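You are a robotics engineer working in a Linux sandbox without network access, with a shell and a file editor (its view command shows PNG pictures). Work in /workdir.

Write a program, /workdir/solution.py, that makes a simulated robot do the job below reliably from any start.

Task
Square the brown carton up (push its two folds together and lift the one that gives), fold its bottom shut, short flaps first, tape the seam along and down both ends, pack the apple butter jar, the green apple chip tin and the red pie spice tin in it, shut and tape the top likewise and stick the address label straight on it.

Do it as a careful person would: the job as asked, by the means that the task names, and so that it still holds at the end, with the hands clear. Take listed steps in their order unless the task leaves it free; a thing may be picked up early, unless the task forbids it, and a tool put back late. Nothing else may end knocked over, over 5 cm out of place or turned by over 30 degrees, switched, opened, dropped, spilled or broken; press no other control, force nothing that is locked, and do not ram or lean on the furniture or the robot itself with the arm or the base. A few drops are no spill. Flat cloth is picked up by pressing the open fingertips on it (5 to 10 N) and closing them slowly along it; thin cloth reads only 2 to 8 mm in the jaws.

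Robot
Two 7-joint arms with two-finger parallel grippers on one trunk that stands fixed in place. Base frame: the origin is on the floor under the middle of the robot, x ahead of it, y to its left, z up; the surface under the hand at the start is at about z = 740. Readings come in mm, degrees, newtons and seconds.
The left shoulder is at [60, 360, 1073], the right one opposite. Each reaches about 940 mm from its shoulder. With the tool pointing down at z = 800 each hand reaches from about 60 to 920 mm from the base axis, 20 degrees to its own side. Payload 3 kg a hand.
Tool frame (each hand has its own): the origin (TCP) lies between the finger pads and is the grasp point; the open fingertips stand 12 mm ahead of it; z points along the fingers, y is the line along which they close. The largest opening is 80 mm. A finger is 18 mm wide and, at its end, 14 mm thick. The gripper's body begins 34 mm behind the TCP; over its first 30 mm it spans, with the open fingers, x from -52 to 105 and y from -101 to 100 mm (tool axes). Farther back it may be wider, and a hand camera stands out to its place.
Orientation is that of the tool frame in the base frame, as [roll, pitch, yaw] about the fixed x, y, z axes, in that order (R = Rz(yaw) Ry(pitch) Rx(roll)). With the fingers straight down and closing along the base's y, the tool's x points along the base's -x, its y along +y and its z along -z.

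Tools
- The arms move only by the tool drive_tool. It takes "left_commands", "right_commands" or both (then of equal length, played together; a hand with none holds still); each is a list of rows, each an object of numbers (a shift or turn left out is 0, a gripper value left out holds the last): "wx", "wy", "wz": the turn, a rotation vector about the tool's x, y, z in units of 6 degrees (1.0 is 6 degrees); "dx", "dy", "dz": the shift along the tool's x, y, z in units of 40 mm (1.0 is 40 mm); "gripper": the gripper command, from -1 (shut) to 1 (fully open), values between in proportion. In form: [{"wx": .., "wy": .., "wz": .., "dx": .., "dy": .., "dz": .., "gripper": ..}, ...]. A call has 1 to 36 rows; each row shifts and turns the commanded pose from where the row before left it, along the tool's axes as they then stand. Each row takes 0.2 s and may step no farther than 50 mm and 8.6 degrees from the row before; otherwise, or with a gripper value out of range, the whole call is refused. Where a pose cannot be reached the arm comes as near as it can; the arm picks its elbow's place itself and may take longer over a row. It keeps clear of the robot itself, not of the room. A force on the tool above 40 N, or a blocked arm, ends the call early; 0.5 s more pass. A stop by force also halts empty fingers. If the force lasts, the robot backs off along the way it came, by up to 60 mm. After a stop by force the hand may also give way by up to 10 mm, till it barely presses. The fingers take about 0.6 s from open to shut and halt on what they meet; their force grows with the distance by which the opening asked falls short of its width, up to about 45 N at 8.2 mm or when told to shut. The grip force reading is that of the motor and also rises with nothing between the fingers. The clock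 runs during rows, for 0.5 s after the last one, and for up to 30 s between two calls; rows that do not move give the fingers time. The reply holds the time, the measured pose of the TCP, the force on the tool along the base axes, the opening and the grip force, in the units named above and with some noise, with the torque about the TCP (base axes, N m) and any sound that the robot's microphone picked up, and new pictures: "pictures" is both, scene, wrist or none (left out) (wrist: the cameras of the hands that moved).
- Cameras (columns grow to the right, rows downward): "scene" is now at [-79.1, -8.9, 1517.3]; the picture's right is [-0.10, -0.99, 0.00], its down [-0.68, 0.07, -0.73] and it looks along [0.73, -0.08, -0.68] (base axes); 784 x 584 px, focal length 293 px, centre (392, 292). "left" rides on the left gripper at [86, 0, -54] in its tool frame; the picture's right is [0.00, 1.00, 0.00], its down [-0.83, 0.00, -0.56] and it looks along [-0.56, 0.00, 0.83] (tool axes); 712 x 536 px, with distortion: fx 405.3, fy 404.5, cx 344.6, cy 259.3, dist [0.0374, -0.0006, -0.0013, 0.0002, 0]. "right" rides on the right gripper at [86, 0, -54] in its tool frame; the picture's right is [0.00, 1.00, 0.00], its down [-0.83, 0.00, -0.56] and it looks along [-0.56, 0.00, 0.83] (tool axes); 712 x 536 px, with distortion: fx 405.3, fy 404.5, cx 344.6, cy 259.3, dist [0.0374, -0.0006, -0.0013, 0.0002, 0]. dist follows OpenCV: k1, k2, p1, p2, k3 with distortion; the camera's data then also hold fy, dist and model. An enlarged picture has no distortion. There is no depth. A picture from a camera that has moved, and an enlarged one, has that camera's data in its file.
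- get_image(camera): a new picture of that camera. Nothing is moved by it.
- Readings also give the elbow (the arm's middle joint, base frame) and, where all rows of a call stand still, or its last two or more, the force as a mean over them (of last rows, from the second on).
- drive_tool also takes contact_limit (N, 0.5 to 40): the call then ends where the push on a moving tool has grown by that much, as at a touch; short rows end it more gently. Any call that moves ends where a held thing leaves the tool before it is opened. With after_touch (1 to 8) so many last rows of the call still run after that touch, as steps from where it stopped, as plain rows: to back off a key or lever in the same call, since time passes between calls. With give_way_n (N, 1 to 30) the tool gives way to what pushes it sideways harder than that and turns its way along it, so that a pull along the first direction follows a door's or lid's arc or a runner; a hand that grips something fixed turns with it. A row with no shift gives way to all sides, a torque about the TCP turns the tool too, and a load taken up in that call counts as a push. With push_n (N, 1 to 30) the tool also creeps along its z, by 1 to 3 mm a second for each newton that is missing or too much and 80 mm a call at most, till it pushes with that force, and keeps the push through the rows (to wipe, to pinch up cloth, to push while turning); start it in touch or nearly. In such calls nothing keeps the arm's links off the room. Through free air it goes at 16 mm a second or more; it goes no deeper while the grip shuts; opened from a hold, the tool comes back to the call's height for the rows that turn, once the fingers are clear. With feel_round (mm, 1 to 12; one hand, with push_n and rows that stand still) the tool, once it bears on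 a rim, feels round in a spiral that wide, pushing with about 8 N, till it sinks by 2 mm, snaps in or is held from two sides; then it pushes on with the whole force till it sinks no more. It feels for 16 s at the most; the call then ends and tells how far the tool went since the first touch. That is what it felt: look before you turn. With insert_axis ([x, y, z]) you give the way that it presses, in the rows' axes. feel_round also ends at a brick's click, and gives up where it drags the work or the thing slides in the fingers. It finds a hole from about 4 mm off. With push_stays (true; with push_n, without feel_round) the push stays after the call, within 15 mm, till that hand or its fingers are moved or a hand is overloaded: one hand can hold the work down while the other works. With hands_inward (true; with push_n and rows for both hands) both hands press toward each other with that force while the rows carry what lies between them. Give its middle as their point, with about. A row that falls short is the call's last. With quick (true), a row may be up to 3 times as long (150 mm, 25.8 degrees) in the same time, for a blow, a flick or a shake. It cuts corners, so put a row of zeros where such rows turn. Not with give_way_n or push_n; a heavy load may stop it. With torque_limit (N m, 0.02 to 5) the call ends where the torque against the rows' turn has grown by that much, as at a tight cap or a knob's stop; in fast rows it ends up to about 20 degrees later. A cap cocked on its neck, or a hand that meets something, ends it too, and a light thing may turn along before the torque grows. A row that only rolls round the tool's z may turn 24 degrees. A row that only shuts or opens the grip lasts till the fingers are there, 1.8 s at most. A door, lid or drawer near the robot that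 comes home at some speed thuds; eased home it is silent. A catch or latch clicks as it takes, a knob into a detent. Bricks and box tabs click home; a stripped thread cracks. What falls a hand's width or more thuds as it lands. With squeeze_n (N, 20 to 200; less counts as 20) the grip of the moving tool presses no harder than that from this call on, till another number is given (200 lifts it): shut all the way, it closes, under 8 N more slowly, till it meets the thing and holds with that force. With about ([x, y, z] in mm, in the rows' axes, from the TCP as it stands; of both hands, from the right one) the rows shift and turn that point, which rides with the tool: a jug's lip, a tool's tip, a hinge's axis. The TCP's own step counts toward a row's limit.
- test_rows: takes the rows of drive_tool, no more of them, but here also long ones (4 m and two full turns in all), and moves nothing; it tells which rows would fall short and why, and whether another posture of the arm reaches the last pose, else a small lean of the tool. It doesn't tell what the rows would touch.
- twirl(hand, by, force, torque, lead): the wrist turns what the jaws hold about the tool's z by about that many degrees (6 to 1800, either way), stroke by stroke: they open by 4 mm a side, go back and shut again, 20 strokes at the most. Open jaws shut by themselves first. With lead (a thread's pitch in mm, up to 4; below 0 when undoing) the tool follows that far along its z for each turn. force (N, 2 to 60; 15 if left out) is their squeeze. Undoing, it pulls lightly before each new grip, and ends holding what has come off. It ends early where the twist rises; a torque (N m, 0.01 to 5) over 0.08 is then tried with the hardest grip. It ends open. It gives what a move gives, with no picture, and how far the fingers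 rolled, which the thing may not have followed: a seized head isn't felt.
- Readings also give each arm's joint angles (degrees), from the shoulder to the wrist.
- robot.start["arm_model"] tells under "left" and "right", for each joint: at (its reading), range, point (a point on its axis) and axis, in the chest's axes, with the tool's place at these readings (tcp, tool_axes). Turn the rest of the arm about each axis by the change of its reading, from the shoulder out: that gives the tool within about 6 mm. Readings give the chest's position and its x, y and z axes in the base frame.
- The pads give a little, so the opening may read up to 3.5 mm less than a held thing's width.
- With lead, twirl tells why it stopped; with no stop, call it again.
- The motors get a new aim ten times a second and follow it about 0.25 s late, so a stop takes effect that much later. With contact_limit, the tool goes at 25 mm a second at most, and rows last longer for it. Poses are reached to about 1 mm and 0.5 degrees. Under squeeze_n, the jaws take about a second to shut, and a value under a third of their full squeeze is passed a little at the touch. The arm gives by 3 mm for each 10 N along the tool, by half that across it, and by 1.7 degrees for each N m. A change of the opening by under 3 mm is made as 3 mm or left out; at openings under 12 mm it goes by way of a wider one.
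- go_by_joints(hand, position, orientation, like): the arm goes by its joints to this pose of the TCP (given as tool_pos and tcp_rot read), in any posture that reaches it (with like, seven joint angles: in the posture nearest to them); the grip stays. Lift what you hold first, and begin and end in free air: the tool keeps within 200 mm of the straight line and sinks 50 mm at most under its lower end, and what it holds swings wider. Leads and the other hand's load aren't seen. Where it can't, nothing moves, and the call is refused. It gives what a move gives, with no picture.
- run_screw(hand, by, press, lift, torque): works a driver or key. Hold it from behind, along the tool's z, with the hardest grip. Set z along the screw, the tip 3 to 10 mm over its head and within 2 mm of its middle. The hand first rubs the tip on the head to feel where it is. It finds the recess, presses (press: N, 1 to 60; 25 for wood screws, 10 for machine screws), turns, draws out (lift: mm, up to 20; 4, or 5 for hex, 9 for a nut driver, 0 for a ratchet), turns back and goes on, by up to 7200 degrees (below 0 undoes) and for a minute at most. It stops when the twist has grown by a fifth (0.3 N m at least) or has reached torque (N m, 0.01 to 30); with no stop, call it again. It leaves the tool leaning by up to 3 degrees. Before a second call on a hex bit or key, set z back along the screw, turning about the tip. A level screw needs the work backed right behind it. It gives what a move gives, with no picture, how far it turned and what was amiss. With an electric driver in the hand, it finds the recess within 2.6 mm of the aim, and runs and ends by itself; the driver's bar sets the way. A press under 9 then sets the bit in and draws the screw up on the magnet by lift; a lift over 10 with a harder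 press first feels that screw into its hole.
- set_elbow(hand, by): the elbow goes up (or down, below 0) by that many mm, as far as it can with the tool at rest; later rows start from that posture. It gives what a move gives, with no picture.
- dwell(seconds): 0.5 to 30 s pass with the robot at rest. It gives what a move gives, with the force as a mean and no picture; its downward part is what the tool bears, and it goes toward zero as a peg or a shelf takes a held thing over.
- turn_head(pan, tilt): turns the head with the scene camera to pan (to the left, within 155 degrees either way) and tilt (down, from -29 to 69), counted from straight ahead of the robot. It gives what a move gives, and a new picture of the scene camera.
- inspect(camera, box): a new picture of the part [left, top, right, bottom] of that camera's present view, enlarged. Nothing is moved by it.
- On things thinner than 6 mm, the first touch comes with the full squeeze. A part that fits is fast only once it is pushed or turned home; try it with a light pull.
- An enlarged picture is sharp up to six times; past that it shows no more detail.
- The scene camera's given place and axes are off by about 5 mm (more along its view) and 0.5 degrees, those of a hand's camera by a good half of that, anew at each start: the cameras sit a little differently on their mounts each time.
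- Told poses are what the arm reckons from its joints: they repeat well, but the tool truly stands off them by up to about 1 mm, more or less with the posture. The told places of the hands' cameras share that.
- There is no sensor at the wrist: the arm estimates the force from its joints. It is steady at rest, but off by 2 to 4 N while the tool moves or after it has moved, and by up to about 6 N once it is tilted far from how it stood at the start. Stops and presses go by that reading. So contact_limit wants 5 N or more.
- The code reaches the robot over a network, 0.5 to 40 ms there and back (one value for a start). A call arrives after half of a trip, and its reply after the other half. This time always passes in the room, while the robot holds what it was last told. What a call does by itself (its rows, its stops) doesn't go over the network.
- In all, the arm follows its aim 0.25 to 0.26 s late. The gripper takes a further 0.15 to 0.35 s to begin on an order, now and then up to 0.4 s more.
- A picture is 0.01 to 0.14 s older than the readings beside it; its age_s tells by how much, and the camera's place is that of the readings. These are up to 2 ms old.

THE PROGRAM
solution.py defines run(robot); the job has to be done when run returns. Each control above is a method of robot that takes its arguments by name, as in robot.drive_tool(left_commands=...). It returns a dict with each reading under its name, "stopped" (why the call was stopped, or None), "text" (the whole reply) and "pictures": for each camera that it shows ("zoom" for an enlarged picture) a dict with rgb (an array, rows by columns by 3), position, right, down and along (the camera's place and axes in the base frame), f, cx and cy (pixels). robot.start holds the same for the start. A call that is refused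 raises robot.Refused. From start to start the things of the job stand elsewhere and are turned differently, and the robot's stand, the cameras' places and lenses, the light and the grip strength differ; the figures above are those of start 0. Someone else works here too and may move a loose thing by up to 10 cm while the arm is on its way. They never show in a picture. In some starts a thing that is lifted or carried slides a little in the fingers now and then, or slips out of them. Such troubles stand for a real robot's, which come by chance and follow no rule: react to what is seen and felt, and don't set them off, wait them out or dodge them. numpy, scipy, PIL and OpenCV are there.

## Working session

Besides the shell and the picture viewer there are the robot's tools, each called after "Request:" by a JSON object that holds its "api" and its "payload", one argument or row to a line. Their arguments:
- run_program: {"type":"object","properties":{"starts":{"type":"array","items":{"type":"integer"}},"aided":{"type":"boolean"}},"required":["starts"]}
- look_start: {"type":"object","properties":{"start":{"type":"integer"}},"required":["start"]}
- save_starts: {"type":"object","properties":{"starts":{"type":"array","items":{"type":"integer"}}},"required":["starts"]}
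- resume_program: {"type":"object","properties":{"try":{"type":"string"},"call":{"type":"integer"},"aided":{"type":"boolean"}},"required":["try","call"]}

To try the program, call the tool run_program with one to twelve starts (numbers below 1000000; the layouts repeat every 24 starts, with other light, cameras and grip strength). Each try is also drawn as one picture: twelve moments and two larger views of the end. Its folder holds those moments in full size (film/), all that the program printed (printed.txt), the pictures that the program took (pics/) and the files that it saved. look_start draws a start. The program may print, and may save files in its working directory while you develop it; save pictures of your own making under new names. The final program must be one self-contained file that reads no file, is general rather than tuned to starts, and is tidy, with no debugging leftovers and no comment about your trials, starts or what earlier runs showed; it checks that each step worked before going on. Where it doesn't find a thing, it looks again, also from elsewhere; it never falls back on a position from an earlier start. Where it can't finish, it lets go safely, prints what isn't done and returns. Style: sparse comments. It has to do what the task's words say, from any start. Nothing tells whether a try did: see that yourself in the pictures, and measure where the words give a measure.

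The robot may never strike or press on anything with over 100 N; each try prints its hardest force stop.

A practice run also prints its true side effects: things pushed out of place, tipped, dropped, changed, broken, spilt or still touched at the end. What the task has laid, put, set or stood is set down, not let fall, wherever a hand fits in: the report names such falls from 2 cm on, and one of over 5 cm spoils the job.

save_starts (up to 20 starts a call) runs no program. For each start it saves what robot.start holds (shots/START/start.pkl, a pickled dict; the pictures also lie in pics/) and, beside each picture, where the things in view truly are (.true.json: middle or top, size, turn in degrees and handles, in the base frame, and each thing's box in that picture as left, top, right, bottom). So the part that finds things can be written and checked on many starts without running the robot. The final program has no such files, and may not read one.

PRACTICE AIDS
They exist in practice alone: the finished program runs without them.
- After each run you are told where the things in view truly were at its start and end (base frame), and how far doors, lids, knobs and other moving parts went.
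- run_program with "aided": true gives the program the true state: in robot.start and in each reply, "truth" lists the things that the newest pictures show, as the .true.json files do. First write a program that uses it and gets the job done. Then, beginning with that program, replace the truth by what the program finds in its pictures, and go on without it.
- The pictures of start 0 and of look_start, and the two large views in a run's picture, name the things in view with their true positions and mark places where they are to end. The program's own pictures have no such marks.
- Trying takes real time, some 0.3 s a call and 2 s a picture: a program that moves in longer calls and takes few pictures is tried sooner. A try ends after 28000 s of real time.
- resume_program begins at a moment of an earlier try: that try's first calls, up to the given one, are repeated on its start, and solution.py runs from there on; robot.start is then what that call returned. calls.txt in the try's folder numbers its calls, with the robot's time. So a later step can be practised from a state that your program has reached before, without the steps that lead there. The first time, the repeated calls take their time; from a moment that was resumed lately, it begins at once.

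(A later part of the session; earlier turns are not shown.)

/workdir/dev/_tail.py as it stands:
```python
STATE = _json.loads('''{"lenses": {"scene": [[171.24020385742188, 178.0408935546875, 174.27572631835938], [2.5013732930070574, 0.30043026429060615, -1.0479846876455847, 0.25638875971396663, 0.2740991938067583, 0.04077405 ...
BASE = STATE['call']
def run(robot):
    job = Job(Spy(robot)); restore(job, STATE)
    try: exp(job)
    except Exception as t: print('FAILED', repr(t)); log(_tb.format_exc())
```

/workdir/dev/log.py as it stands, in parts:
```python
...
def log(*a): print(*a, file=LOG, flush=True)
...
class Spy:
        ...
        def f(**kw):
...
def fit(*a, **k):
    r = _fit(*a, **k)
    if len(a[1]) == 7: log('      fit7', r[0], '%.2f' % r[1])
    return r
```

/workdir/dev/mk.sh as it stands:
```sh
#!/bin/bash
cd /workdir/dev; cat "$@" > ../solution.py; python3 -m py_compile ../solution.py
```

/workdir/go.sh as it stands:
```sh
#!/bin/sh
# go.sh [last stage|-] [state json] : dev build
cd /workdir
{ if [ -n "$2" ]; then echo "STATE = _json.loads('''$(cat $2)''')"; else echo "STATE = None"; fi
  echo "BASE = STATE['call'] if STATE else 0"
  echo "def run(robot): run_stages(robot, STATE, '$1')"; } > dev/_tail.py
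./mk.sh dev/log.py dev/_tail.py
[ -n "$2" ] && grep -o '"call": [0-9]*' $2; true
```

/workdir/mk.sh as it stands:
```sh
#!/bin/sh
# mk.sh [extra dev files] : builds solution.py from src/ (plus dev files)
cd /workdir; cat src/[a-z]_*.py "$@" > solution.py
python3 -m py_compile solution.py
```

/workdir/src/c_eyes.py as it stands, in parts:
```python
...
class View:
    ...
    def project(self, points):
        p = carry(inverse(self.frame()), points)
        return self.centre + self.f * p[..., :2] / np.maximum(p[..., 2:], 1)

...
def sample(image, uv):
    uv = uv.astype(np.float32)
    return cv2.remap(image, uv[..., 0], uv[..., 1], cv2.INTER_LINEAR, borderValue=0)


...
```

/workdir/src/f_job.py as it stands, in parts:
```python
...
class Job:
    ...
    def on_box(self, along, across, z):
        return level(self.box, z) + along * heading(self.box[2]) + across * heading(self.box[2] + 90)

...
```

View /workdir/v/a.png

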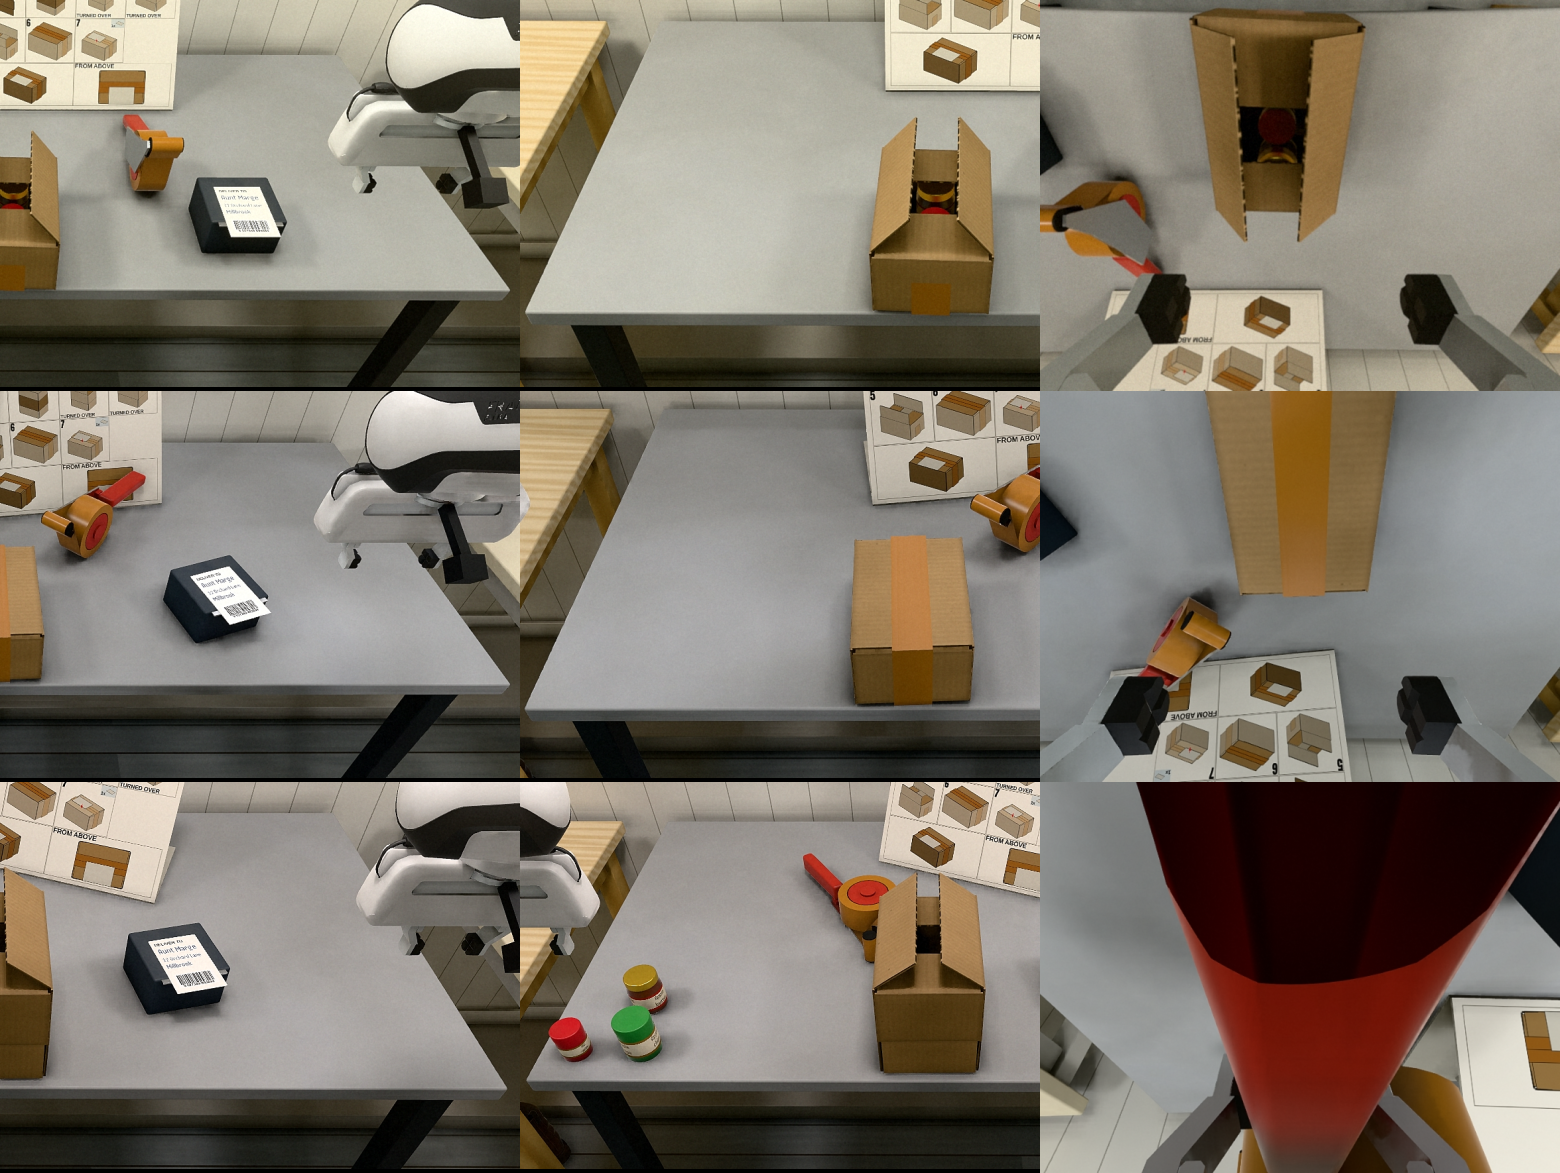

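```bash
cd /workdir && cat >> dev/log.py <<'E'
def best_fit(shape, starts, view, colour, least, **options):
    fits = [fit(shape, start, [view], colour, **options) for start in starts]
    place, share = max(fits, key=lambda f: f[1], default=(None, 0))
    st = [x.name for x in _tb.extract_stack()[:-1] if x.name not in ('g', '_logged_box', '<lambda>')]
    log(f'      margin {st[-2]}>{st[-1]} {colour} {share:.2f} {least}')
    return place if share >= least else None
_taped = taped
def taped(job, view, stations, least):
    def colours(across):
        points = np.array([[job.on_box(along, b, z) for b in across] for along, z in stations])
        return np.log(np.median(sample(view.rgb, view.project(points)), axis=1) + 10)
    sides = (colours(range(-55, -36, 2)) + colours(range(37, 56, 2))) / 2
    log(f'      margin taped{len(stations)} x {np.percentile(np.linalg.norm(colours(range(-12, 13, 2)) - sides, axis=1), 10):.2f} {least}')
    return _taped(job, view, stations, least)
_share_of = share_of
def share_of(view, colour, points):
    r = _share_of(view, colour, points)
    if colour == 'white': log(f'      margin white_on_feeder x {r:.2f} 0.25')
    return r
E
./go.sh - && cp -r src bak/src_082
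```

```text
(no output)
```

Request:
{"api": "run_program", "payload": {
  "starts": [121,126,132,133,134,135,136,137,138,139,140,141],
  "aided": true
}}

```text
start 121: the program ran to its end; ended at 543 s after 250 calls; force stops 0; side effects: none; picture: runs/082_start121/film.png
truly, at the start (base frame, mm): brown carton middle [730.0, -40.0, 742.0], turned -90.0 degrees; apple butter jar middle [653.0, 194.0, 773.0], turned -56.0 degrees; brown carton inside top [685.0, -40.0, 813.0], turned -90.0 degrees; green apple chip tin middle [687.0, 276.0, 775.0], turned 80.0 degrees; red pie spice tin middle [719.0, 100.0, 767.0], turned -21.0 degrees; address label middle [650.0, -390.0, 815.0], turned -90.0 degrees; brown carton left bottom flap middle [648.0, -10.0, 748.0], turned to 0.0 degrees (shut 90.0, open 0.0); brown carton back bottom flap middle [644.0, -180.0, 751.0], turned to 0.0 degrees (shut 90.0, open 0.0); brown carton right bottom flap middle [648.0, -210.0, 744.0], turned to -0.0 degrees (shut 90.0, open 0.0); brown carton left wall middle [730.0, -10.0, 748.0], turned to 2.0 degrees (shut 90.0, open 0.0); brown carton front bottom flap middle [644.0, -40.0, 742.0], turned to 0.0 degrees (shut 90.0, open 0.0); label feeder middle [676.0, -390.0, 777.0], turned -90.0 degrees; brown carton left top flap middle [812.0, -10.0, 748.0], turned to 0.0 degrees (shut 90.0, open 0.0); brown carton back wall middle [730.0, -180.0, 751.0], turned to 178.0 degrees (shut 90.0, open 0.0); brown carton front top flap middle [816.0, -40.0, 742.0], turned to 0.0 degrees (shut 90.0, open 0.0)
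truly, at the end (base frame, mm): brown carton middle [675.0, 29.0, 843.0], turned 87.0 degrees; apple butter jar middle [809.0, 373.0, 773.0], turned -56.0 degrees; green apple chip tin middle [608.0, 373.0, 775.0], turned 50.0 degrees; red pie spice tin middle [709.0, 375.0, 767.0], turned 24.0 degrees; address label middle [650.0, -390.0, 815.0], turned -90.0 degrees; label feeder middle [676.0, -390.0, 777.0], turned -90.0 degrees; brown carton back top flap middle [595.0, 175.0, 844.0], turned to 1.3 degrees (shut 90.0, open 0.0); brown carton left top flap middle [595.0, 104.0, 945.0], turned to 0.0 degrees (shut 90.0, open 0.0); brown carton back wall middle [681.0, 172.0, 844.0], turned to 90.1 degrees (shut 90.0, open 0.0); brown carton left wall middle [678.0, 100.0, 945.0], turned to 89.9 degrees (shut 90.0, open 0.0)
truly, parts that move: brown carton left bottom flap turns from 90 (shut) to 0 (open) degrees: 0 at the start, 0 to 111.2 on the way, 89.9 at the end; brown carton back bottom flap turns from 90 (shut) to 0 (open) degrees: 0 at the start, -15.7 to 90.3 on the way, 90.2 at the end; brown carton right bottom flap turns from 90 (shut) to 0 (open) degrees: -0 at the start, -0 to 113.1 on the way, 89.9 at the end; brown carton left wall turns from 90 (shut) to 0 (open) degrees: 2 at the start, 2 to 135 on the way, 89.9 at the end; brown carton front bottom flap turns from 90 (shut) to 0 (open) degrees: 0 at the start, 0 to 90.3 on the way, 90.2 at the end; brown carton left top flap turns from 90 (shut) to 0 (open) degrees: 0 at the start, 0 to 0 on the way, 0 at the end; brown carton back wall turns from 90 (shut) to 0 (open) degrees: 178 at the start, 45 to 178 on the way, 90.1 at the end; brown carton front top flap turns from 90 (shut) to 0 (open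) degrees: 0 at the start, 0 to 1.9 on the way, 1 at the end
Trying again: the apple butter jar is not where it was
Trying again: the carton has not turned over
Trying again: the carton is not seen standing
FAILED tip at call 250: Trouble('the carton is not seen standing')

start 126: the program ran to its end; ended at 1015 s after 473 calls; force stops 0; side effects: none; picture: runs/082_start126/film.png
truly, at the start (base frame, mm): brown carton middle [648.0, 80.0, 742.0], turned -72.0 degrees; apple butter jar middle [591.0, 297.0, 773.0], turned 178.0 degrees; brown carton inside top [606.0, 66.0, 813.0], turned -72.0 degrees; green apple chip tin middle [807.0, 351.0, 775.0], turned -105.0 degrees; red pie spice tin middle [728.0, 383.0, 767.0], turned 83.0 degrees; address label middle [542.0, -258.0, 815.0], turned -107.0 degrees; label feeder middle [566.0, -266.0, 777.0], turned -107.0 degrees; brown carton back bottom flap middle [609.0, -80.0, 751.0], turned to 0.0 degrees (shut 90.0, open 0.0); brown carton back wall middle [691.0, -53.0, 751.0], turned to 178.0 degrees (shut 90.0, open 0.0); brown carton front bottom flap middle [566.0, 53.0, 742.0], turned to 0.0 degrees (shut 90.0, open 0.0); brown carton left bottom flap middle [560.0, 83.0, 748.0], turned to 0.0 degrees (shut 90.0, open 0.0); brown carton back top flap middle [774.0, -26.0, 751.0], turned to 0.0 degrees (shut 90.0, open 0.0); brown carton left wall middle [639.0, 108.0, 748.0], turned to 2.0 degrees (shut 90.0, open 0.0); brown carton front top flap middle [730.0, 107.0, 742.0], turned to 0.0 degrees (shut 90.0, open 0.0); red tape gun middle [722.0, -434.0, 769.0], turned -12.0 degrees; brown carton left top flap middle [717.0, 134.0, 748.0], turned to 0.0 degrees (shut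 90.0, open 0.0)
truly, at the end (base frame, mm): brown carton middle [609.0, -57.0, 792.0], turned -179.0 degrees; address label middle [605.0, -14.0, 845.0], turned -89.0 degrees; label feeder middle [566.0, -266.0, 777.0], turned -107.0 degrees; red tape gun middle [722.0, -433.0, 769.0], turned -12.0 degrees
truly, parts that move: brown carton back bottom flap turns from 90 (shut) to 0 (open) degrees: 0 at the start, -14.6 to 90.3 on the way, 90 at the end; brown carton back wall turns from 90 (shut) to 0 (open) degrees: 178 at the start, 45 to 178 on the way, 90.1 at the end; brown carton front bottom flap turns from 90 (shut) to 0 (open) degrees: 0 at the start, -0.1 to 90.3 on the way, 90 at the end; brown carton left bottom flap turns from 90 (shut) to 0 (open) degrees: 0 at the start, 0 to 112.4 on the way, 89.7 at the end; brown carton back top flap turns from 90 (shut) to 0 (open) degrees: 0 at the start, -96.2 to 90.3 on the way, 90.3 at the end; brown carton left wall turns from 90 (shut) to 0 (open) degrees: 2 at the start, 2 to 135 on the way, 89.9 at the end; brown carton front top flap turns from 90 (shut) to 0 (open) degrees: 0 at the start, -95.5 to 90.3 on the way, 90.3 at the end; brown carton left top flap turns from 90 (shut) to 0 (open) degrees: 0 at the start, -8.9 to 107.3 on the way, 89.9 at the end
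Trying again: stopped in row 6 (right hand): the held thing left the tool; the commanded pose is now the measured one
done to gunback, call 473

start 132: the program ran to its end; ended at 1045 s after 488 calls; force stops 1, the hardest at 40 N; side effects: none; picture: runs/082_start132/film.png
truly, at the start (base frame, mm): brown carton middle [638.0, -40.0, 742.0], turned -92.0 degrees; apple butter jar middle [512.0, 133.0, 773.0], turned 94.0 degrees; brown carton inside top [593.0, -39.0, 813.0], turned -92.0 degrees; green apple chip tin middle [830.0, 49.0, 775.0], turned -126.0 degrees; red pie spice tin middle [670.0, 158.0, 767.0], turned -140.0 degrees; address label middle [621.0, -350.0, 815.0], turned -117.0 degrees; label feeder middle [644.0, -362.0, 777.0], turned -117.0 degrees; brown carton back wall middle [634.0, -180.0, 751.0], turned to 178.0 degrees (shut 90.0, open 0.0); brown carton back top flap middle [720.0, -183.0, 751.0], turned to 0.0 degrees (shut 90.0, open 0.0); brown carton back bottom flap middle [548.0, -178.0, 751.0], turned to 0.0 degrees (shut 90.0, open 0.0); brown carton front top flap middle [724.0, -43.0, 742.0], turned to 0.0 degrees (shut 90.0, open 0.0); brown carton front bottom flap middle [551.0, -38.0, 742.0], turned to 0.0 degrees (shut 90.0, open 0.0); brown carton left wall middle [638.0, -10.0, 748.0], turned to 2.0 degrees (shut 90.0, open 0.0); brown carton left bottom flap middle [556.0, -8.0, 748.0], turned to 0.0 degrees (shut 90.0, open 0.0); brown carton left top flap middle [721.0, -13.0, 748.0], turned to 0.0 degrees (shut 90.0, open 0.0); red tape gun middle [740.0, -526.0, 769.0], turned -8.0 degrees
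truly, at the end (base frame, mm): brown carton middle [608.0, -65.0, 792.0], turned -179.0 degrees; address label middle [605.0, -20.0, 845.0], turned -89.0 degrees; label feeder middle [644.0, -362.0, 777.0], turned -117.0 degrees; red tape gun middle [740.0, -525.0, 769.0], turned -8.0 degrees
truly, parts that move: brown carton back wall turns from 90 (shut) to 0 (open) degrees: 178 at the start, 45 to 178 on the way, 90.1 at the end; brown carton back top flap turns from 90 (shut) to 0 (open) degrees: 0 at the start, -96.7 to 90.2 on the way, 90.2 at the end; brown carton back bottom flap turns from 90 (shut) to 0 (open) degrees: 0 at the start, -14.1 to 90.3 on the way, 90 at the end; brown carton front top flap turns from 90 (shut) to 0 (open) degrees: 0 at the start, -95.8 to 90.3 on the way, 90.2 at the end; brown carton front bottom flap turns from 90 (shut) to 0 (open) degrees: 0 at the start, -0.1 to 90.3 on the way, 90 at the end; brown carton left wall turns from 90 (shut) to 0 (open) degrees: 2 at the start, 2 to 135 on the way, 89.9 at the end; brown carton left bottom flap turns from 90 (shut) to 0 (open) degrees: 0 at the start, 0 to 112.5 on the way, 89.7 at the end; brown carton left top flap turns from 90 (shut) to 0 (open) degrees: 0 at the start, -8.2 to 107.4 on the way, 89.9 at the end
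Trying again: a finger struck the flat carton
done to gunback, call 488

start 133: the program ran to its end; ended at 1003 s after 461 calls; force stops 0; side effects: none; picture: runs/082_start133/film.png
truly, at the start (base frame, mm): brown carton middle [658.0, 21.0, 742.0], turned -103.0 degrees; apple butter jar middle [680.0, 214.0, 773.0], turned -89.0 degrees; brown carton inside top [615.0, 31.0, 813.0], turned -103.0 degrees; green apple chip tin middle [592.0, 303.0, 775.0], turned -70.0 degrees; red pie spice tin middle [771.0, 303.0, 767.0], turned -12.0 degrees; address label middle [627.0, -298.0, 815.0], turned -109.0 degrees; brown carton back bottom flap middle [543.0, -97.0, 751.0], turned to 0.0 degrees (shut 90.0, open 0.0); brown carton back wall middle [627.0, -116.0, 751.0], turned to 178.0 degrees (shut 90.0, open 0.0); label feeder middle [652.0, -307.0, 777.0], turned -109.0 degrees; brown carton back top flap middle [711.0, -135.0, 751.0], turned to 0.0 degrees (shut 90.0, open 0.0); brown carton front bottom flap middle [574.0, 40.0, 742.0], turned to 0.0 degrees (shut 90.0, open 0.0); brown carton left bottom flap middle [584.0, 68.0, 748.0], turned to 0.0 degrees (shut 90.0, open 0.0); brown carton left wall middle [665.0, 50.0, 748.0], turned to 2.0 degrees (shut 90.0, open 0.0); brown carton front top flap middle [742.0, 1.0, 742.0], turned to 0.0 degrees (shut 90.0, open 0.0); brown carton left top flap middle [745.0, 31.0, 748.0], turned to 0.0 degrees (shut 90.0, open 0.0)
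truly, at the end (base frame, mm): brown carton middle [611.0, -59.0, 792.0], turned -179.0 degrees; address label middle [607.0, -13.0, 845.0], turned -89.0 degrees; label feeder middle [652.0, -307.0, 777.0], turned -109.0 degrees; red tape gun middle [708.0, -522.0, 769.0], turned 30.0 degrees
truly, parts that move: brown carton back bottom flap turns from 90 (shut) to 0 (open) degrees: 0 at the start, -12.5 to 90.3 on the way, 90 at the end; brown carton back wall turns from 90 (shut) to 0 (open) degrees: 178 at the start, 45 to 178 on the way, 90.1 at the end; brown carton back top flap turns from 90 (shut) to 0 (open) degrees: 0 at the start, -97.3 to 90.3 on the way, 90.3 at the end; brown carton front bottom flap turns from 90 (shut) to 0 (open) degrees: 0 at the start, -0.1 to 90.3 on the way, 90 at the end; brown carton left bottom flap turns from 90 (shut) to 0 (open) degrees: 0 at the start, 0 to 111.5 on the way, 89.7 at the end; brown carton left wall turns from 90 (shut) to 0 (open) degrees: 2 at the start, 2 to 135 on the way, 89.9 at the end; brown carton front top flap turns from 90 (shut) to 0 (open) degrees: 0 at the start, -95.9 to 90.3 on the way, 90.3 at the end; brown carton left top flap turns from 90 (shut) to 0 (open) degrees: 0 at the start, -6.5 to 105.6 on the way, 89.9 at the end
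done to gunback, call 461

start 134: the program ran to its end; ended at 1088 s after 504 calls; force stops 0; side effects: none; picture: runs/082_start134/film.png
truly, at the start (base frame, mm): brown carton middle [629.0, 117.0, 742.0], turned -88.0 degrees; apple butter jar middle [591.0, 453.0, 773.0], turned -112.0 degrees; brown carton inside top [585.0, 115.0, 813.0], turned -88.0 degrees; green apple chip tin middle [558.0, 290.0, 775.0], turned -75.0 degrees; red pie spice tin middle [730.0, 287.0, 767.0], turned 134.0 degrees; address label middle [541.0, -214.0, 815.0], turned -95.0 degrees; label feeder middle [567.0, -217.0, 777.0], turned -95.0 degrees; brown carton back bottom flap middle [548.0, -26.0, 751.0], turned to 0.0 degrees (shut 90.0, open 0.0); brown carton back wall middle [634.0, -23.0, 751.0], turned to 178.0 degrees (shut 90.0, open 0.0); brown carton back top flap middle [720.0, -20.0, 751.0], turned to 0.0 degrees (shut 90.0, open 0.0); brown carton front bottom flap middle [543.0, 114.0, 742.0], turned to 0.0 degrees (shut 90.0, open 0.0); brown carton left bottom flap middle [546.0, 144.0, 748.0], turned to 0.0 degrees (shut 90.0, open 0.0); brown carton left wall middle [628.0, 147.0, 748.0], turned to 2.0 degrees (shut 90.0, open 0.0); brown carton front top flap middle [715.0, 120.0, 742.0], turned to 0.0 degrees (shut 90.0, open 0.0); brown carton left top flap middle [711.0, 150.0, 748.0], turned to 0.0 degrees (shut 90.0, open 0.0)
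truly, at the end (base frame, mm): brown carton middle [606.0, -58.0, 792.0], turned -179.0 degrees; address label middle [604.0, -15.0, 845.0], turned -89.0 degrees; label feeder middle [567.0, -217.0, 777.0], turned -95.0 degrees
truly, parts that move: brown carton back bottom flap turns from 90 (shut) to 0 (open) degrees: 0 at the start, -15.1 to 90.1 on the way, 90 at the end; brown carton back wall turns from 90 (shut) to 0 (open) degrees: 178 at the start, 45 to 178 on the way, 90.1 at the end; brown carton back top flap turns from 90 (shut) to 0 (open) degrees: 0 at the start, -98.5 to 90.3 on the way, 90.3 at the end; brown carton front bottom flap turns from 90 (shut) to 0 (open) degrees: 0 at the start, 0 to 90.1 on the way, 90 at the end; brown carton left bottom flap turns from 90 (shut) to 0 (open) degrees: 0 at the start, 0 to 110.3 on the way, 89.7 at the end; brown carton left wall turns from 90 (shut) to 0 (open) degrees: 2 at the start, 2 to 135 on the way, 89.9 at the end; brown carton front top flap turns from 90 (shut) to 0 (open) degrees: 0 at the start, -96.4 to 90.3 on the way, 90.3 at the end; brown carton left top flap turns from 90 (shut) to 0 (open) degrees: 0 at the start, -9.5 to 107 on the way, 89.9 at the end
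Trying again: stopped in row 8 (left hand): the held thing left the tool; the commanded pose is now the measured one
Trying again: stopped in row 11 (left hand): the held thing left the tool; the commanded pose is now the measured one
done to gunback, call 504

start 135: the program ran to its end; ended at 1028 s after 467 calls; force stops 0; side effects: none; picture: runs/082_start135/film.png
truly, at the start (base frame, mm): brown carton middle [666.0, -47.0, 742.0], turned -100.0 degrees; apple butter jar middle [575.0, 115.0, 773.0], turned 104.0 degrees; brown carton inside top [622.0, -39.0, 813.0], turned -100.0 degrees; green apple chip tin middle [836.0, 120.0, 775.0], turned -22.0 degrees; red pie spice tin middle [704.0, 114.0, 767.0], turned -105.0 degrees; address label middle [592.0, -377.0, 815.0], turned -98.0 degrees; brown carton back bottom flap middle [556.0, -169.0, 751.0], turned to 0.0 degrees (shut 90.0, open 0.0); brown carton back wall middle [641.0, -185.0, 751.0], turned to 178.0 degrees (shut 90.0, open 0.0); label feeder middle [618.0, -381.0, 777.0], turned -98.0 degrees; brown carton back top flap middle [726.0, -200.0, 751.0], turned to 0.0 degrees (shut 90.0, open 0.0); brown carton front bottom flap middle [581.0, -32.0, 742.0], turned to 0.0 degrees (shut 90.0, open 0.0); brown carton left bottom flap middle [591.0, -3.0, 748.0], turned to 0.0 degrees (shut 90.0, open 0.0); brown carton left wall middle [672.0, -18.0, 748.0], turned to 2.0 degrees (shut 90.0, open 0.0); brown carton front top flap middle [751.0, -63.0, 742.0], turned to 0.0 degrees (shut 90.0, open 0.0); brown carton left top flap middle [753.0, -32.0, 748.0], turned to 0.0 degrees (shut 90.0, open 0.0)
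truly, at the end (base frame, mm): brown carton middle [611.0, -60.0, 792.0], turned -179.0 degrees; address label middle [607.0, -19.0, 845.0], turned -89.0 degrees; label feeder middle [618.0, -381.0, 777.0], turned -98.0 degrees
truly, parts that move: brown carton back bottom flap turns from 90 (shut) to 0 (open) degrees: 0 at the start, -15.1 to 90.3 on the way, 90 at the end; brown carton back wall turns from 90 (shut) to 0 (open) degrees: 178 at the start, 45 to 178 on the way, 90.1 at the end; brown carton back top flap turns from 90 (shut) to 0 (open) degrees: 0 at the start, -96.4 to 90.3 on the way, 90.3 at the end; brown carton front bottom flap turns from 90 (shut) to 0 (open) degrees: 0 at the start, -0.1 to 90.3 on the way, 90 at the end; brown carton left bottom flap turns from 90 (shut) to 0 (open) degrees: 0 at the start, 0 to 113.2 on the way, 89.7 at the end; brown carton left wall turns from 90 (shut) to 0 (open) degrees: 2 at the start, 2 to 135 on the way, 89.9 at the end; brown carton front top flap turns from 90 (shut) to 0 (open) degrees: 0 at the start, -97.9 to 90.3 on the way, 90.3 at the end; brown carton left top flap turns from 90 (shut) to 0 (open) degrees: 0 at the start, -9.4 to 109.3 on the way, 89.9 at the end
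done to gunback, call 467

start 136: the program ran to its end; ended at 1024 s after 468 calls; force stops 0; side effects: none; picture: runs/082_start136/film.png
truly, at the start (base frame, mm): brown carton middle [711.0, 101.0, 742.0], turned -84.0 degrees; apple butter jar middle [846.0, 228.0, 773.0], turned -155.0 degrees; brown carton inside top [667.0, 97.0, 813.0], turned -84.0 degrees; green apple chip tin middle [938.0, 204.0, 775.0], turned -84.0 degrees; red pie spice tin middle [683.0, 299.0, 767.0], turned -57.0 degrees; address label middle [699.0, -251.0, 815.0], turned -91.0 degrees; brown carton back bottom flap middle [641.0, -47.0, 751.0], turned to 0.0 degrees (shut 90.0, open 0.0); brown carton right bottom flap middle [648.0, -77.0, 744.0], turned to -0.0 degrees (shut 90.0, open 0.0); label feeder middle [725.0, -251.0, 777.0], turned -91.0 degrees; brown carton back wall middle [726.0, -38.0, 751.0], turned to 178.0 degrees (shut 90.0, open 0.0); brown carton front bottom flap middle [626.0, 92.0, 742.0], turned to 0.0 degrees (shut 90.0, open 0.0); brown carton left bottom flap middle [626.0, 122.0, 748.0], turned to 0.0 degrees (shut 90.0, open 0.0); brown carton back top flap middle [812.0, -29.0, 751.0], turned to 0.0 degrees (shut 90.0, open 0.0); brown carton left wall middle [708.0, 131.0, 748.0], turned to 2.0 degrees (shut 90.0, open 0.0)
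truly, at the end (base frame, mm): brown carton middle [644.0, -89.0, 792.0], turned 179.0 degrees; address label middle [643.0, -46.0, 845.0], turned -91.0 degrees; red tape gun middle [755.0, -459.0, 769.0], turned -3.0 degrees; label feeder middle [725.0, -251.0, 777.0], turned -91.0 degrees
truly, parts that move: brown carton back bottom flap turns from 90 (shut) to 0 (open) degrees: 0 at the start, -15.6 to 90.3 on the way, 90 at the end; brown carton right bottom flap turns from 90 (shut) to 0 (open) degrees: -0 at the start, -0 to 110.8 on the way, 89.7 at the end; brown carton back wall turns from 90 (shut) to 0 (open) degrees: 178 at the start, 45 to 178 on the way, 90.1 at the end; brown carton front bottom flap turns from 90 (shut) to 0 (open) degrees: 0 at the start, -0.6 to 90.3 on the way, 90 at the end; brown carton left bottom flap turns from 90 (shut) to 0 (open) degrees: 0 at the start, 0 to 110.6 on the way, 89.7 at the end; brown carton back top flap turns from 90 (shut) to 0 (open) degrees: 0 at the start, -98.1 to 90.2 on the way, 90.1 at the end; brown carton left wall turns from 90 (shut) to 0 (open) degrees: 2 at the start, 2 to 135 on the way, 89.9 at the end; brown carton left top flap turns from 90 (shut) to 0 (open) degrees: 0 at the start, -9.9 to 106.5 on the way, 89.8 at the end
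Trying again: stopped in row 7 (right hand): the held thing left the tool; the commanded pose is now the measured one
done to gunback, call 468

start 137: the program ran to its end; ended at 997 s after 462 calls; force stops 0; side effects: none; picture: runs/082_start137/film.png
truly, at the start (base frame, mm): brown carton middle [636.0, -3.0, 742.0], turned -76.0 degrees; apple butter jar middle [648.0, 185.0, 773.0], turned -136.0 degrees; brown carton inside top [593.0, -13.0, 813.0], turned -76.0 degrees; green apple chip tin middle [756.0, 235.0, 775.0], turned 78.0 degrees; red pie spice tin middle [729.0, 315.0, 767.0], turned 129.0 degrees; address label middle [574.0, -333.0, 815.0], turned -79.0 degrees; brown carton back wall middle [669.0, -139.0, 751.0], turned to 178.0 degrees (shut 90.0, open 0.0); brown carton back bottom flap middle [586.0, -159.0, 751.0], turned to 0.0 degrees (shut 90.0, open 0.0); brown carton back top flap middle [753.0, -118.0, 751.0], turned to 0.0 degrees (shut 90.0, open 0.0); label feeder middle [600.0, -328.0, 777.0], turned -79.0 degrees; brown carton left wall middle [629.0, 27.0, 748.0], turned to 2.0 degrees (shut 90.0, open 0.0); brown carton left bottom flap middle [549.0, 7.0, 748.0], turned to 0.0 degrees (shut 90.0, open 0.0); brown carton left top flap middle [709.0, 46.0, 748.0], turned to 0.0 degrees (shut 90.0, open 0.0); brown carton front bottom flap middle [553.0, -23.0, 742.0], turned to 0.0 degrees (shut 90.0, open 0.0); brown carton front top flap middle [720.0, 18.0, 742.0], turned to 0.0 degrees (shut 90.0, open 0.0); leaflet middle [981.0, -76.0, 873.0], turned -110.0 degrees
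truly, at the end (base frame, mm): brown carton middle [616.0, -68.0, 792.0], turned -177.0 degrees; address label middle [613.0, -23.0, 845.0], turned -87.0 degrees; label feeder middle [600.0, -328.0, 777.0], turned -79.0 degrees; red tape gun middle [712.0, -515.0, 769.0], turned 7.0 degrees
truly, parts that move: brown carton back wall turns from 90 (shut) to 0 (open) degrees: 178 at the start, 45 to 178 on the way, 90.1 at the end; brown carton back bottom flap turns from 90 (shut) to 0 (open) degrees: 0 at the start, -13.3 to 90.3 on the way, 90 at the end; brown carton back top flap turns from 90 (shut) to 0 (open) degrees: 0 at the start, -96.7 to 90 on the way, 90 at the end; brown carton left wall turns from 90 (shut) to 0 (open) degrees: 2 at the start, 2 to 135 on the way, 89.9 at the end; brown carton left bottom flap turns from 90 (shut) to 0 (open) degrees: 0 at the start, 0 to 110.9 on the way, 89.7 at the end; brown carton left top flap turns from 90 (shut) to 0 (open) degrees: 0 at the start, -7.8 to 104.5 on the way, 89.7 at the end; brown carton front bottom flap turns from 90 (shut) to 0 (open) degrees: 0 at the start, -0.3 to 90.3 on the way, 90 at the end; brown carton front top flap turns from 90 (shut) to 0 (open) degrees: 0 at the start, -98.5 to 90 on the way, 90 at the end
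Trying again: the red pie spice tin is not where it was
done to gunback, call 462

start 138: the program ran to its end; ended at 986 s after 454 calls; force stops 0; side effects: none; picture: runs/082_start138/film.png
truly, at the start (base frame, mm): brown carton middle [653.0, 60.0, 742.0], turned -101.0 degrees; apple butter jar middle [633.0, 248.0, 773.0], turned 1.0 degrees; brown carton inside top [609.0, 69.0, 813.0], turned -101.0 degrees; green apple chip tin middle [718.0, 233.0, 775.0], turned -60.0 degrees; red pie spice tin middle [753.0, 317.0, 767.0], turned 108.0 degrees; address label middle [566.0, -320.0, 815.0], turned -101.0 degrees; label feeder middle [592.0, -325.0, 777.0], turned -101.0 degrees; brown carton right bottom flap middle [540.0, -91.0, 744.0], turned to -0.0 degrees (shut 90.0, open 0.0); brown carton back bottom flap middle [542.0, -61.0, 751.0], turned to 0.0 degrees (shut 90.0, open 0.0); brown carton right wall middle [621.0, -107.0, 744.0], turned to 2.0 degrees (shut 90.0, open 0.0); brown carton back wall middle [627.0, -77.0, 751.0], turned to 178.0 degrees (shut 90.0, open 0.0); brown carton right top flap middle [702.0, -122.0, 744.0], turned to -0.0 degrees (shut 90.0, open 0.0); brown carton left bottom flap middle [578.0, 105.0, 748.0], turned to 0.0 degrees (shut 90.0, open 0.0); brown carton back top flap middle [712.0, -93.0, 751.0], turned to 0.0 degrees (shut 90.0, open 0.0); brown carton front bottom flap middle [568.0, 77.0, 742.0], turned to 0.0 degrees (shut 90.0, open 0.0); brown carton left wall middle [659.0, 90.0, 748.0], turned to 2.0 degrees (shut 90.0, open 0.0)
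truly, at the end (base frame, mm): brown carton middle [613.0, -65.0, 792.0], turned -178.0 degrees; address label middle [611.0, -21.0, 845.0], turned -88.0 degrees; label feeder middle [592.0, -325.0, 777.0], turned -101.0 degrees
truly, parts that move: brown carton right bottom flap turns from 90 (shut) to 0 (open) degrees: -0 at the start, -0 to 111.5 on the way, 89.7 at the end; brown carton back bottom flap turns from 90 (shut) to 0 (open) degrees: 0 at the start, -15.9 to 90.1 on the way, 90 at the end; brown carton right wall turns from 90 (shut) to 0 (open) degrees: 2 at the start, 2 to 135 on the way, 89.8 at the end; brown carton back wall turns from 90 (shut) to 0 (open) degrees: 178 at the start, 45 to 178 on the way, 90.2 at the end; brown carton right top flap turns from 90 (shut) to 0 (open) degrees: -0 at the start, -0.5 to 106.8 on the way, 89.7 at the end; brown carton left bottom flap turns from 90 (shut) to 0 (open) degrees: 0 at the start, 0 to 112.8 on the way, 89.7 at the end; brown carton back top flap turns from 90 (shut) to 0 (open) degrees: 0 at the start, -99 to 90.1 on the way, 90 at the end; brown carton front bottom flap turns from 90 (shut) to 0 (open) degrees: 0 at the start, -0.3 to 90.1 on the way, 90 at the end
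done to gunback, call 454

start 139: the program ran to its end; ended at 1005 s after 468 calls; force stops 0; side effects: none; picture: runs/082_start139/film.png
truly, at the start (base frame, mm): brown carton middle [669.0, -2.0, 742.0], turned -99.0 degrees; apple butter jar middle [646.0, 189.0, 773.0], turned -124.0 degrees; brown carton inside top [625.0, 5.0, 813.0], turned -99.0 degrees; green apple chip tin middle [734.0, 291.0, 775.0], turned 37.0 degrees; red pie spice tin middle [800.0, 183.0, 767.0], turned -45.0 degrees; address label middle [673.0, -333.0, 815.0], turned -75.0 degrees; label feeder middle [698.0, -326.0, 777.0], turned -75.0 degrees; brown carton right bottom flap middle [561.0, -157.0, 744.0], turned to -0.0 degrees (shut 90.0, open 0.0); brown carton back wall middle [647.0, -140.0, 751.0], turned to 178.0 degrees (shut 90.0, open 0.0); brown carton back bottom flap middle [562.0, -127.0, 751.0], turned to 0.0 degrees (shut 90.0, open 0.0); brown carton left bottom flap middle [592.0, 41.0, 748.0], turned to 0.0 degrees (shut 90.0, open 0.0); brown carton back top flap middle [733.0, -153.0, 751.0], turned to 0.0 degrees (shut 90.0, open 0.0); brown carton front bottom flap middle [584.0, 12.0, 742.0], turned to 0.0 degrees (shut 90.0, open 0.0); brown carton left wall middle [674.0, 28.0, 748.0], turned to 2.0 degrees (shut 90.0, open 0.0); brown carton front top flap middle [754.0, -15.0, 742.0], turned to 0.0 degrees (shut 90.0, open 0.0); brown carton left top flap middle [755.0, 15.0, 748.0], turned to 0.0 degrees (shut 90.0, open 0.0)
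truly, at the end (base frame, mm): brown carton middle [615.0, -65.0, 792.0], turned -178.0 degrees; address label middle [609.0, -20.0, 845.0], turned -88.0 degrees; label feeder middle [698.0, -326.0, 777.0], turned -75.0 degrees; red tape gun middle [700.0, -506.0, 769.0], turned -11.0 degrees
truly, parts that move: brown carton right bottom flap turns from 90 (shut) to 0 (open) degrees: -0 at the start, -0 to 112.6 on the way, 89.8 at the end; brown carton back wall turns from 90 (shut) to 0 (open) degrees: 178 at the start, 45 to 178 on the way, 90.2 at the end; brown carton back bottom flap turns from 90 (shut) to 0 (open) degrees: 0 at the start, -16 to 90.3 on the way, 90 at the end; brown carton left bottom flap turns from 90 (shut) to 0 (open) degrees: 0 at the start, 0 to 110.4 on the way, 89.7 at the end; brown carton back top flap turns from 90 (shut) to 0 (open) degrees: 0 at the start, -98.2 to 90.2 on the way, 90.1 at the end; brown carton front bottom flap turns from 90 (shut) to 0 (open) degrees: 0 at the start, -0.1 to 90.3 on the way, 90 at the end; brown carton left wall turns from 90 (shut) to 0 (open) degrees: 2 at the start, 2 to 135 on the way, 89.8 at the end; brown carton front top flap turns from 90 (shut) to 0 (open) degrees: 0 at the start, -97.2 to 90.2 on the way, 90.1 at the end
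done to gunback, call 468

start 140: the program ran to its end; ended at 1049 s after 475 calls; force stops 0; side effects: none; picture: runs/082_start140/film.png
truly, at the start (base frame, mm): brown carton middle [708.0, 52.0, 742.0], turned -86.0 degrees; apple butter jar middle [609.0, 210.0, 773.0], turned 110.0 degrees; brown carton inside top [663.0, 49.0, 813.0], turned -86.0 degrees; green apple chip tin middle [802.0, 371.0, 775.0], turned -131.0 degrees; red pie spice tin middle [904.0, 63.0, 767.0], turned -176.0 degrees; address label middle [774.0, -282.0, 815.0], turned -71.0 degrees; brown carton back bottom flap middle [631.0, -94.0, 751.0], turned to 0.0 degrees (shut 90.0, open 0.0); brown carton back wall middle [717.0, -88.0, 751.0], turned to 178.0 degrees (shut 90.0, open 0.0); brown carton front bottom flap middle [622.0, 46.0, 742.0], turned to 0.0 degrees (shut 90.0, open 0.0); label feeder middle [799.0, -274.0, 777.0], turned -71.0 degrees; brown carton left bottom flap middle [623.0, 76.0, 748.0], turned to 0.0 degrees (shut 90.0, open 0.0); brown carton back top flap middle [804.0, -82.0, 751.0], turned to 0.0 degrees (shut 90.0, open 0.0); brown carton left wall middle [706.0, 82.0, 748.0], turned to 2.0 degrees (shut 90.0, open 0.0); brown carton front top flap middle [794.0, 58.0, 742.0], turned to 0.0 degrees (shut 90.0, open 0.0); brown carton left top flap middle [788.0, 88.0, 748.0], turned to 0.0 degrees (shut 90.0, open 0.0); red tape gun middle [777.0, -447.0, 769.0], turned -3.0 degrees
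truly, at the end (base frame, mm): brown carton middle [646.0, -88.0, 792.0], turned 178.0 degrees; address label middle [645.0, -43.0, 845.0], turned -92.0 degrees
truly, parts that move: brown carton back bottom flap turns from 90 (shut) to 0 (open) degrees: 0 at the start, -13.6 to 90.3 on the way, 90 at the end; brown carton back wall turns from 90 (shut) to 0 (open) degrees: 178 at the start, 45 to 178 on the way, 90.1 at the end; brown carton front bottom flap turns from 90 (shut) to 0 (open) degrees: 0 at the start, 0 to 90.3 on the way, 90 at the end; brown carton left bottom flap turns from 90 (shut) to 0 (open) degrees: 0 at the start, 0 to 110.2 on the way, 89.7 at the end; brown carton back top flap turns from 90 (shut) to 0 (open) degrees: 0 at the start, -96.2 to 90.1 on the way, 90 at the end; brown carton left wall turns from 90 (shut) to 0 (open) degrees: 2 at the start, 2 to 135 on the way, 89.9 at the end; brown carton front top flap turns from 90 (shut) to 0 (open) degrees: 0 at the start, -97.8 to 90.1 on the way, 90 at the end; brown carton left top flap turns from 90 (shut) to 0 (open) degrees: 0 at the start, -8 to 107 on the way, 89.7 at the end
Trying again: stopped in row 5 (left hand): the held thing left the tool; the commanded pose is now the measured one
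done to gunback, call 475

start 141: the program ran to its end; ended at 1037 s after 470 calls; force stops 0; side effects: none; picture: runs/082_start141/film.png
truly, at the start (base frame, mm): brown carton middle [723.0, 56.0, 742.0], turned -106.0 degrees; apple butter jar middle [641.0, 225.0, 773.0], turned 57.0 degrees; brown carton inside top [680.0, 69.0, 813.0], turned -106.0 degrees; green apple chip tin middle [636.0, 363.0, 775.0], turned -135.0 degrees; red pie spice tin middle [826.0, 273.0, 767.0], turned 46.0 degrees; address label middle [706.0, -255.0, 815.0], turned -115.0 degrees; brown carton back wall middle [683.0, -78.0, 751.0], turned to 178.0 degrees (shut 90.0, open 0.0); brown carton back bottom flap middle [600.0, -54.0, 751.0], turned to 0.0 degrees (shut 90.0, open 0.0); brown carton right bottom flap middle [596.0, -84.0, 744.0], turned to -0.0 degrees (shut 90.0, open 0.0); label feeder middle [729.0, -266.0, 777.0], turned -115.0 degrees; brown carton back top flap middle [766.0, -102.0, 751.0], turned to 0.0 degrees (shut 90.0, open 0.0); brown carton front bottom flap middle [640.0, 80.0, 742.0], turned to 0.0 degrees (shut 90.0, open 0.0); brown carton front top flap middle [805.0, 32.0, 742.0], turned to 0.0 degrees (shut 90.0, open 0.0); brown carton left wall middle [731.0, 85.0, 748.0], turned to 2.0 degrees (shut 90.0, open 0.0); brown carton left bottom flap middle [652.0, 108.0, 748.0], turned to 0.0 degrees (shut 90.0, open 0.0); brown carton left top flap middle [810.0, 62.0, 748.0], turned to 0.0 degrees (shut 90.0, open 0.0)
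truly, at the end (base frame, mm): brown carton middle [641.0, -85.0, 792.0], turned 178.0 degrees; address label middle [642.0, -40.0, 845.0], turned -92.0 degrees; label feeder middle [729.0, -266.0, 777.0], turned -115.0 degrees
truly, parts that move: brown carton back wall turns from 90 (shut) to 0 (open) degrees: 178 at the start, 45 to 178 on the way, 90.1 at the end; brown carton back bottom flap turns from 90 (shut) to 0 (open) degrees: 0 at the start, -14.1 to 90.3 on the way, 90 at the end; brown carton right bottom flap turns from 90 (shut) to 0 (open) degrees: -0 at the start, -0 to 111 on the way, 89.7 at the end; brown carton back top flap turns from 90 (shut) to 0 (open) degrees: 0 at the start, -97.5 to 90.2 on the way, 90.1 at the end; brown carton front bottom flap turns from 90 (shut) to 0 (open) degrees: 0 at the start, -0.7 to 90.3 on the way, 90 at the end; brown carton front top flap turns from 90 (shut) to 0 (open) degrees: 0 at the start, -97.1 to 90.2 on the way, 90.1 at the end; brown carton left wall turns from 90 (shut) to 0 (open) degrees: 2 at the start, 2 to 135 on the way, 89.9 at the end; brown carton left bottom flap turns from 90 (shut) to 0 (open) degrees: 0 at the start, 0 to 110.7 on the way, 89.7 at the end
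Trying again: the green apple chip tin is not where it was
done to gunback, call 470
```

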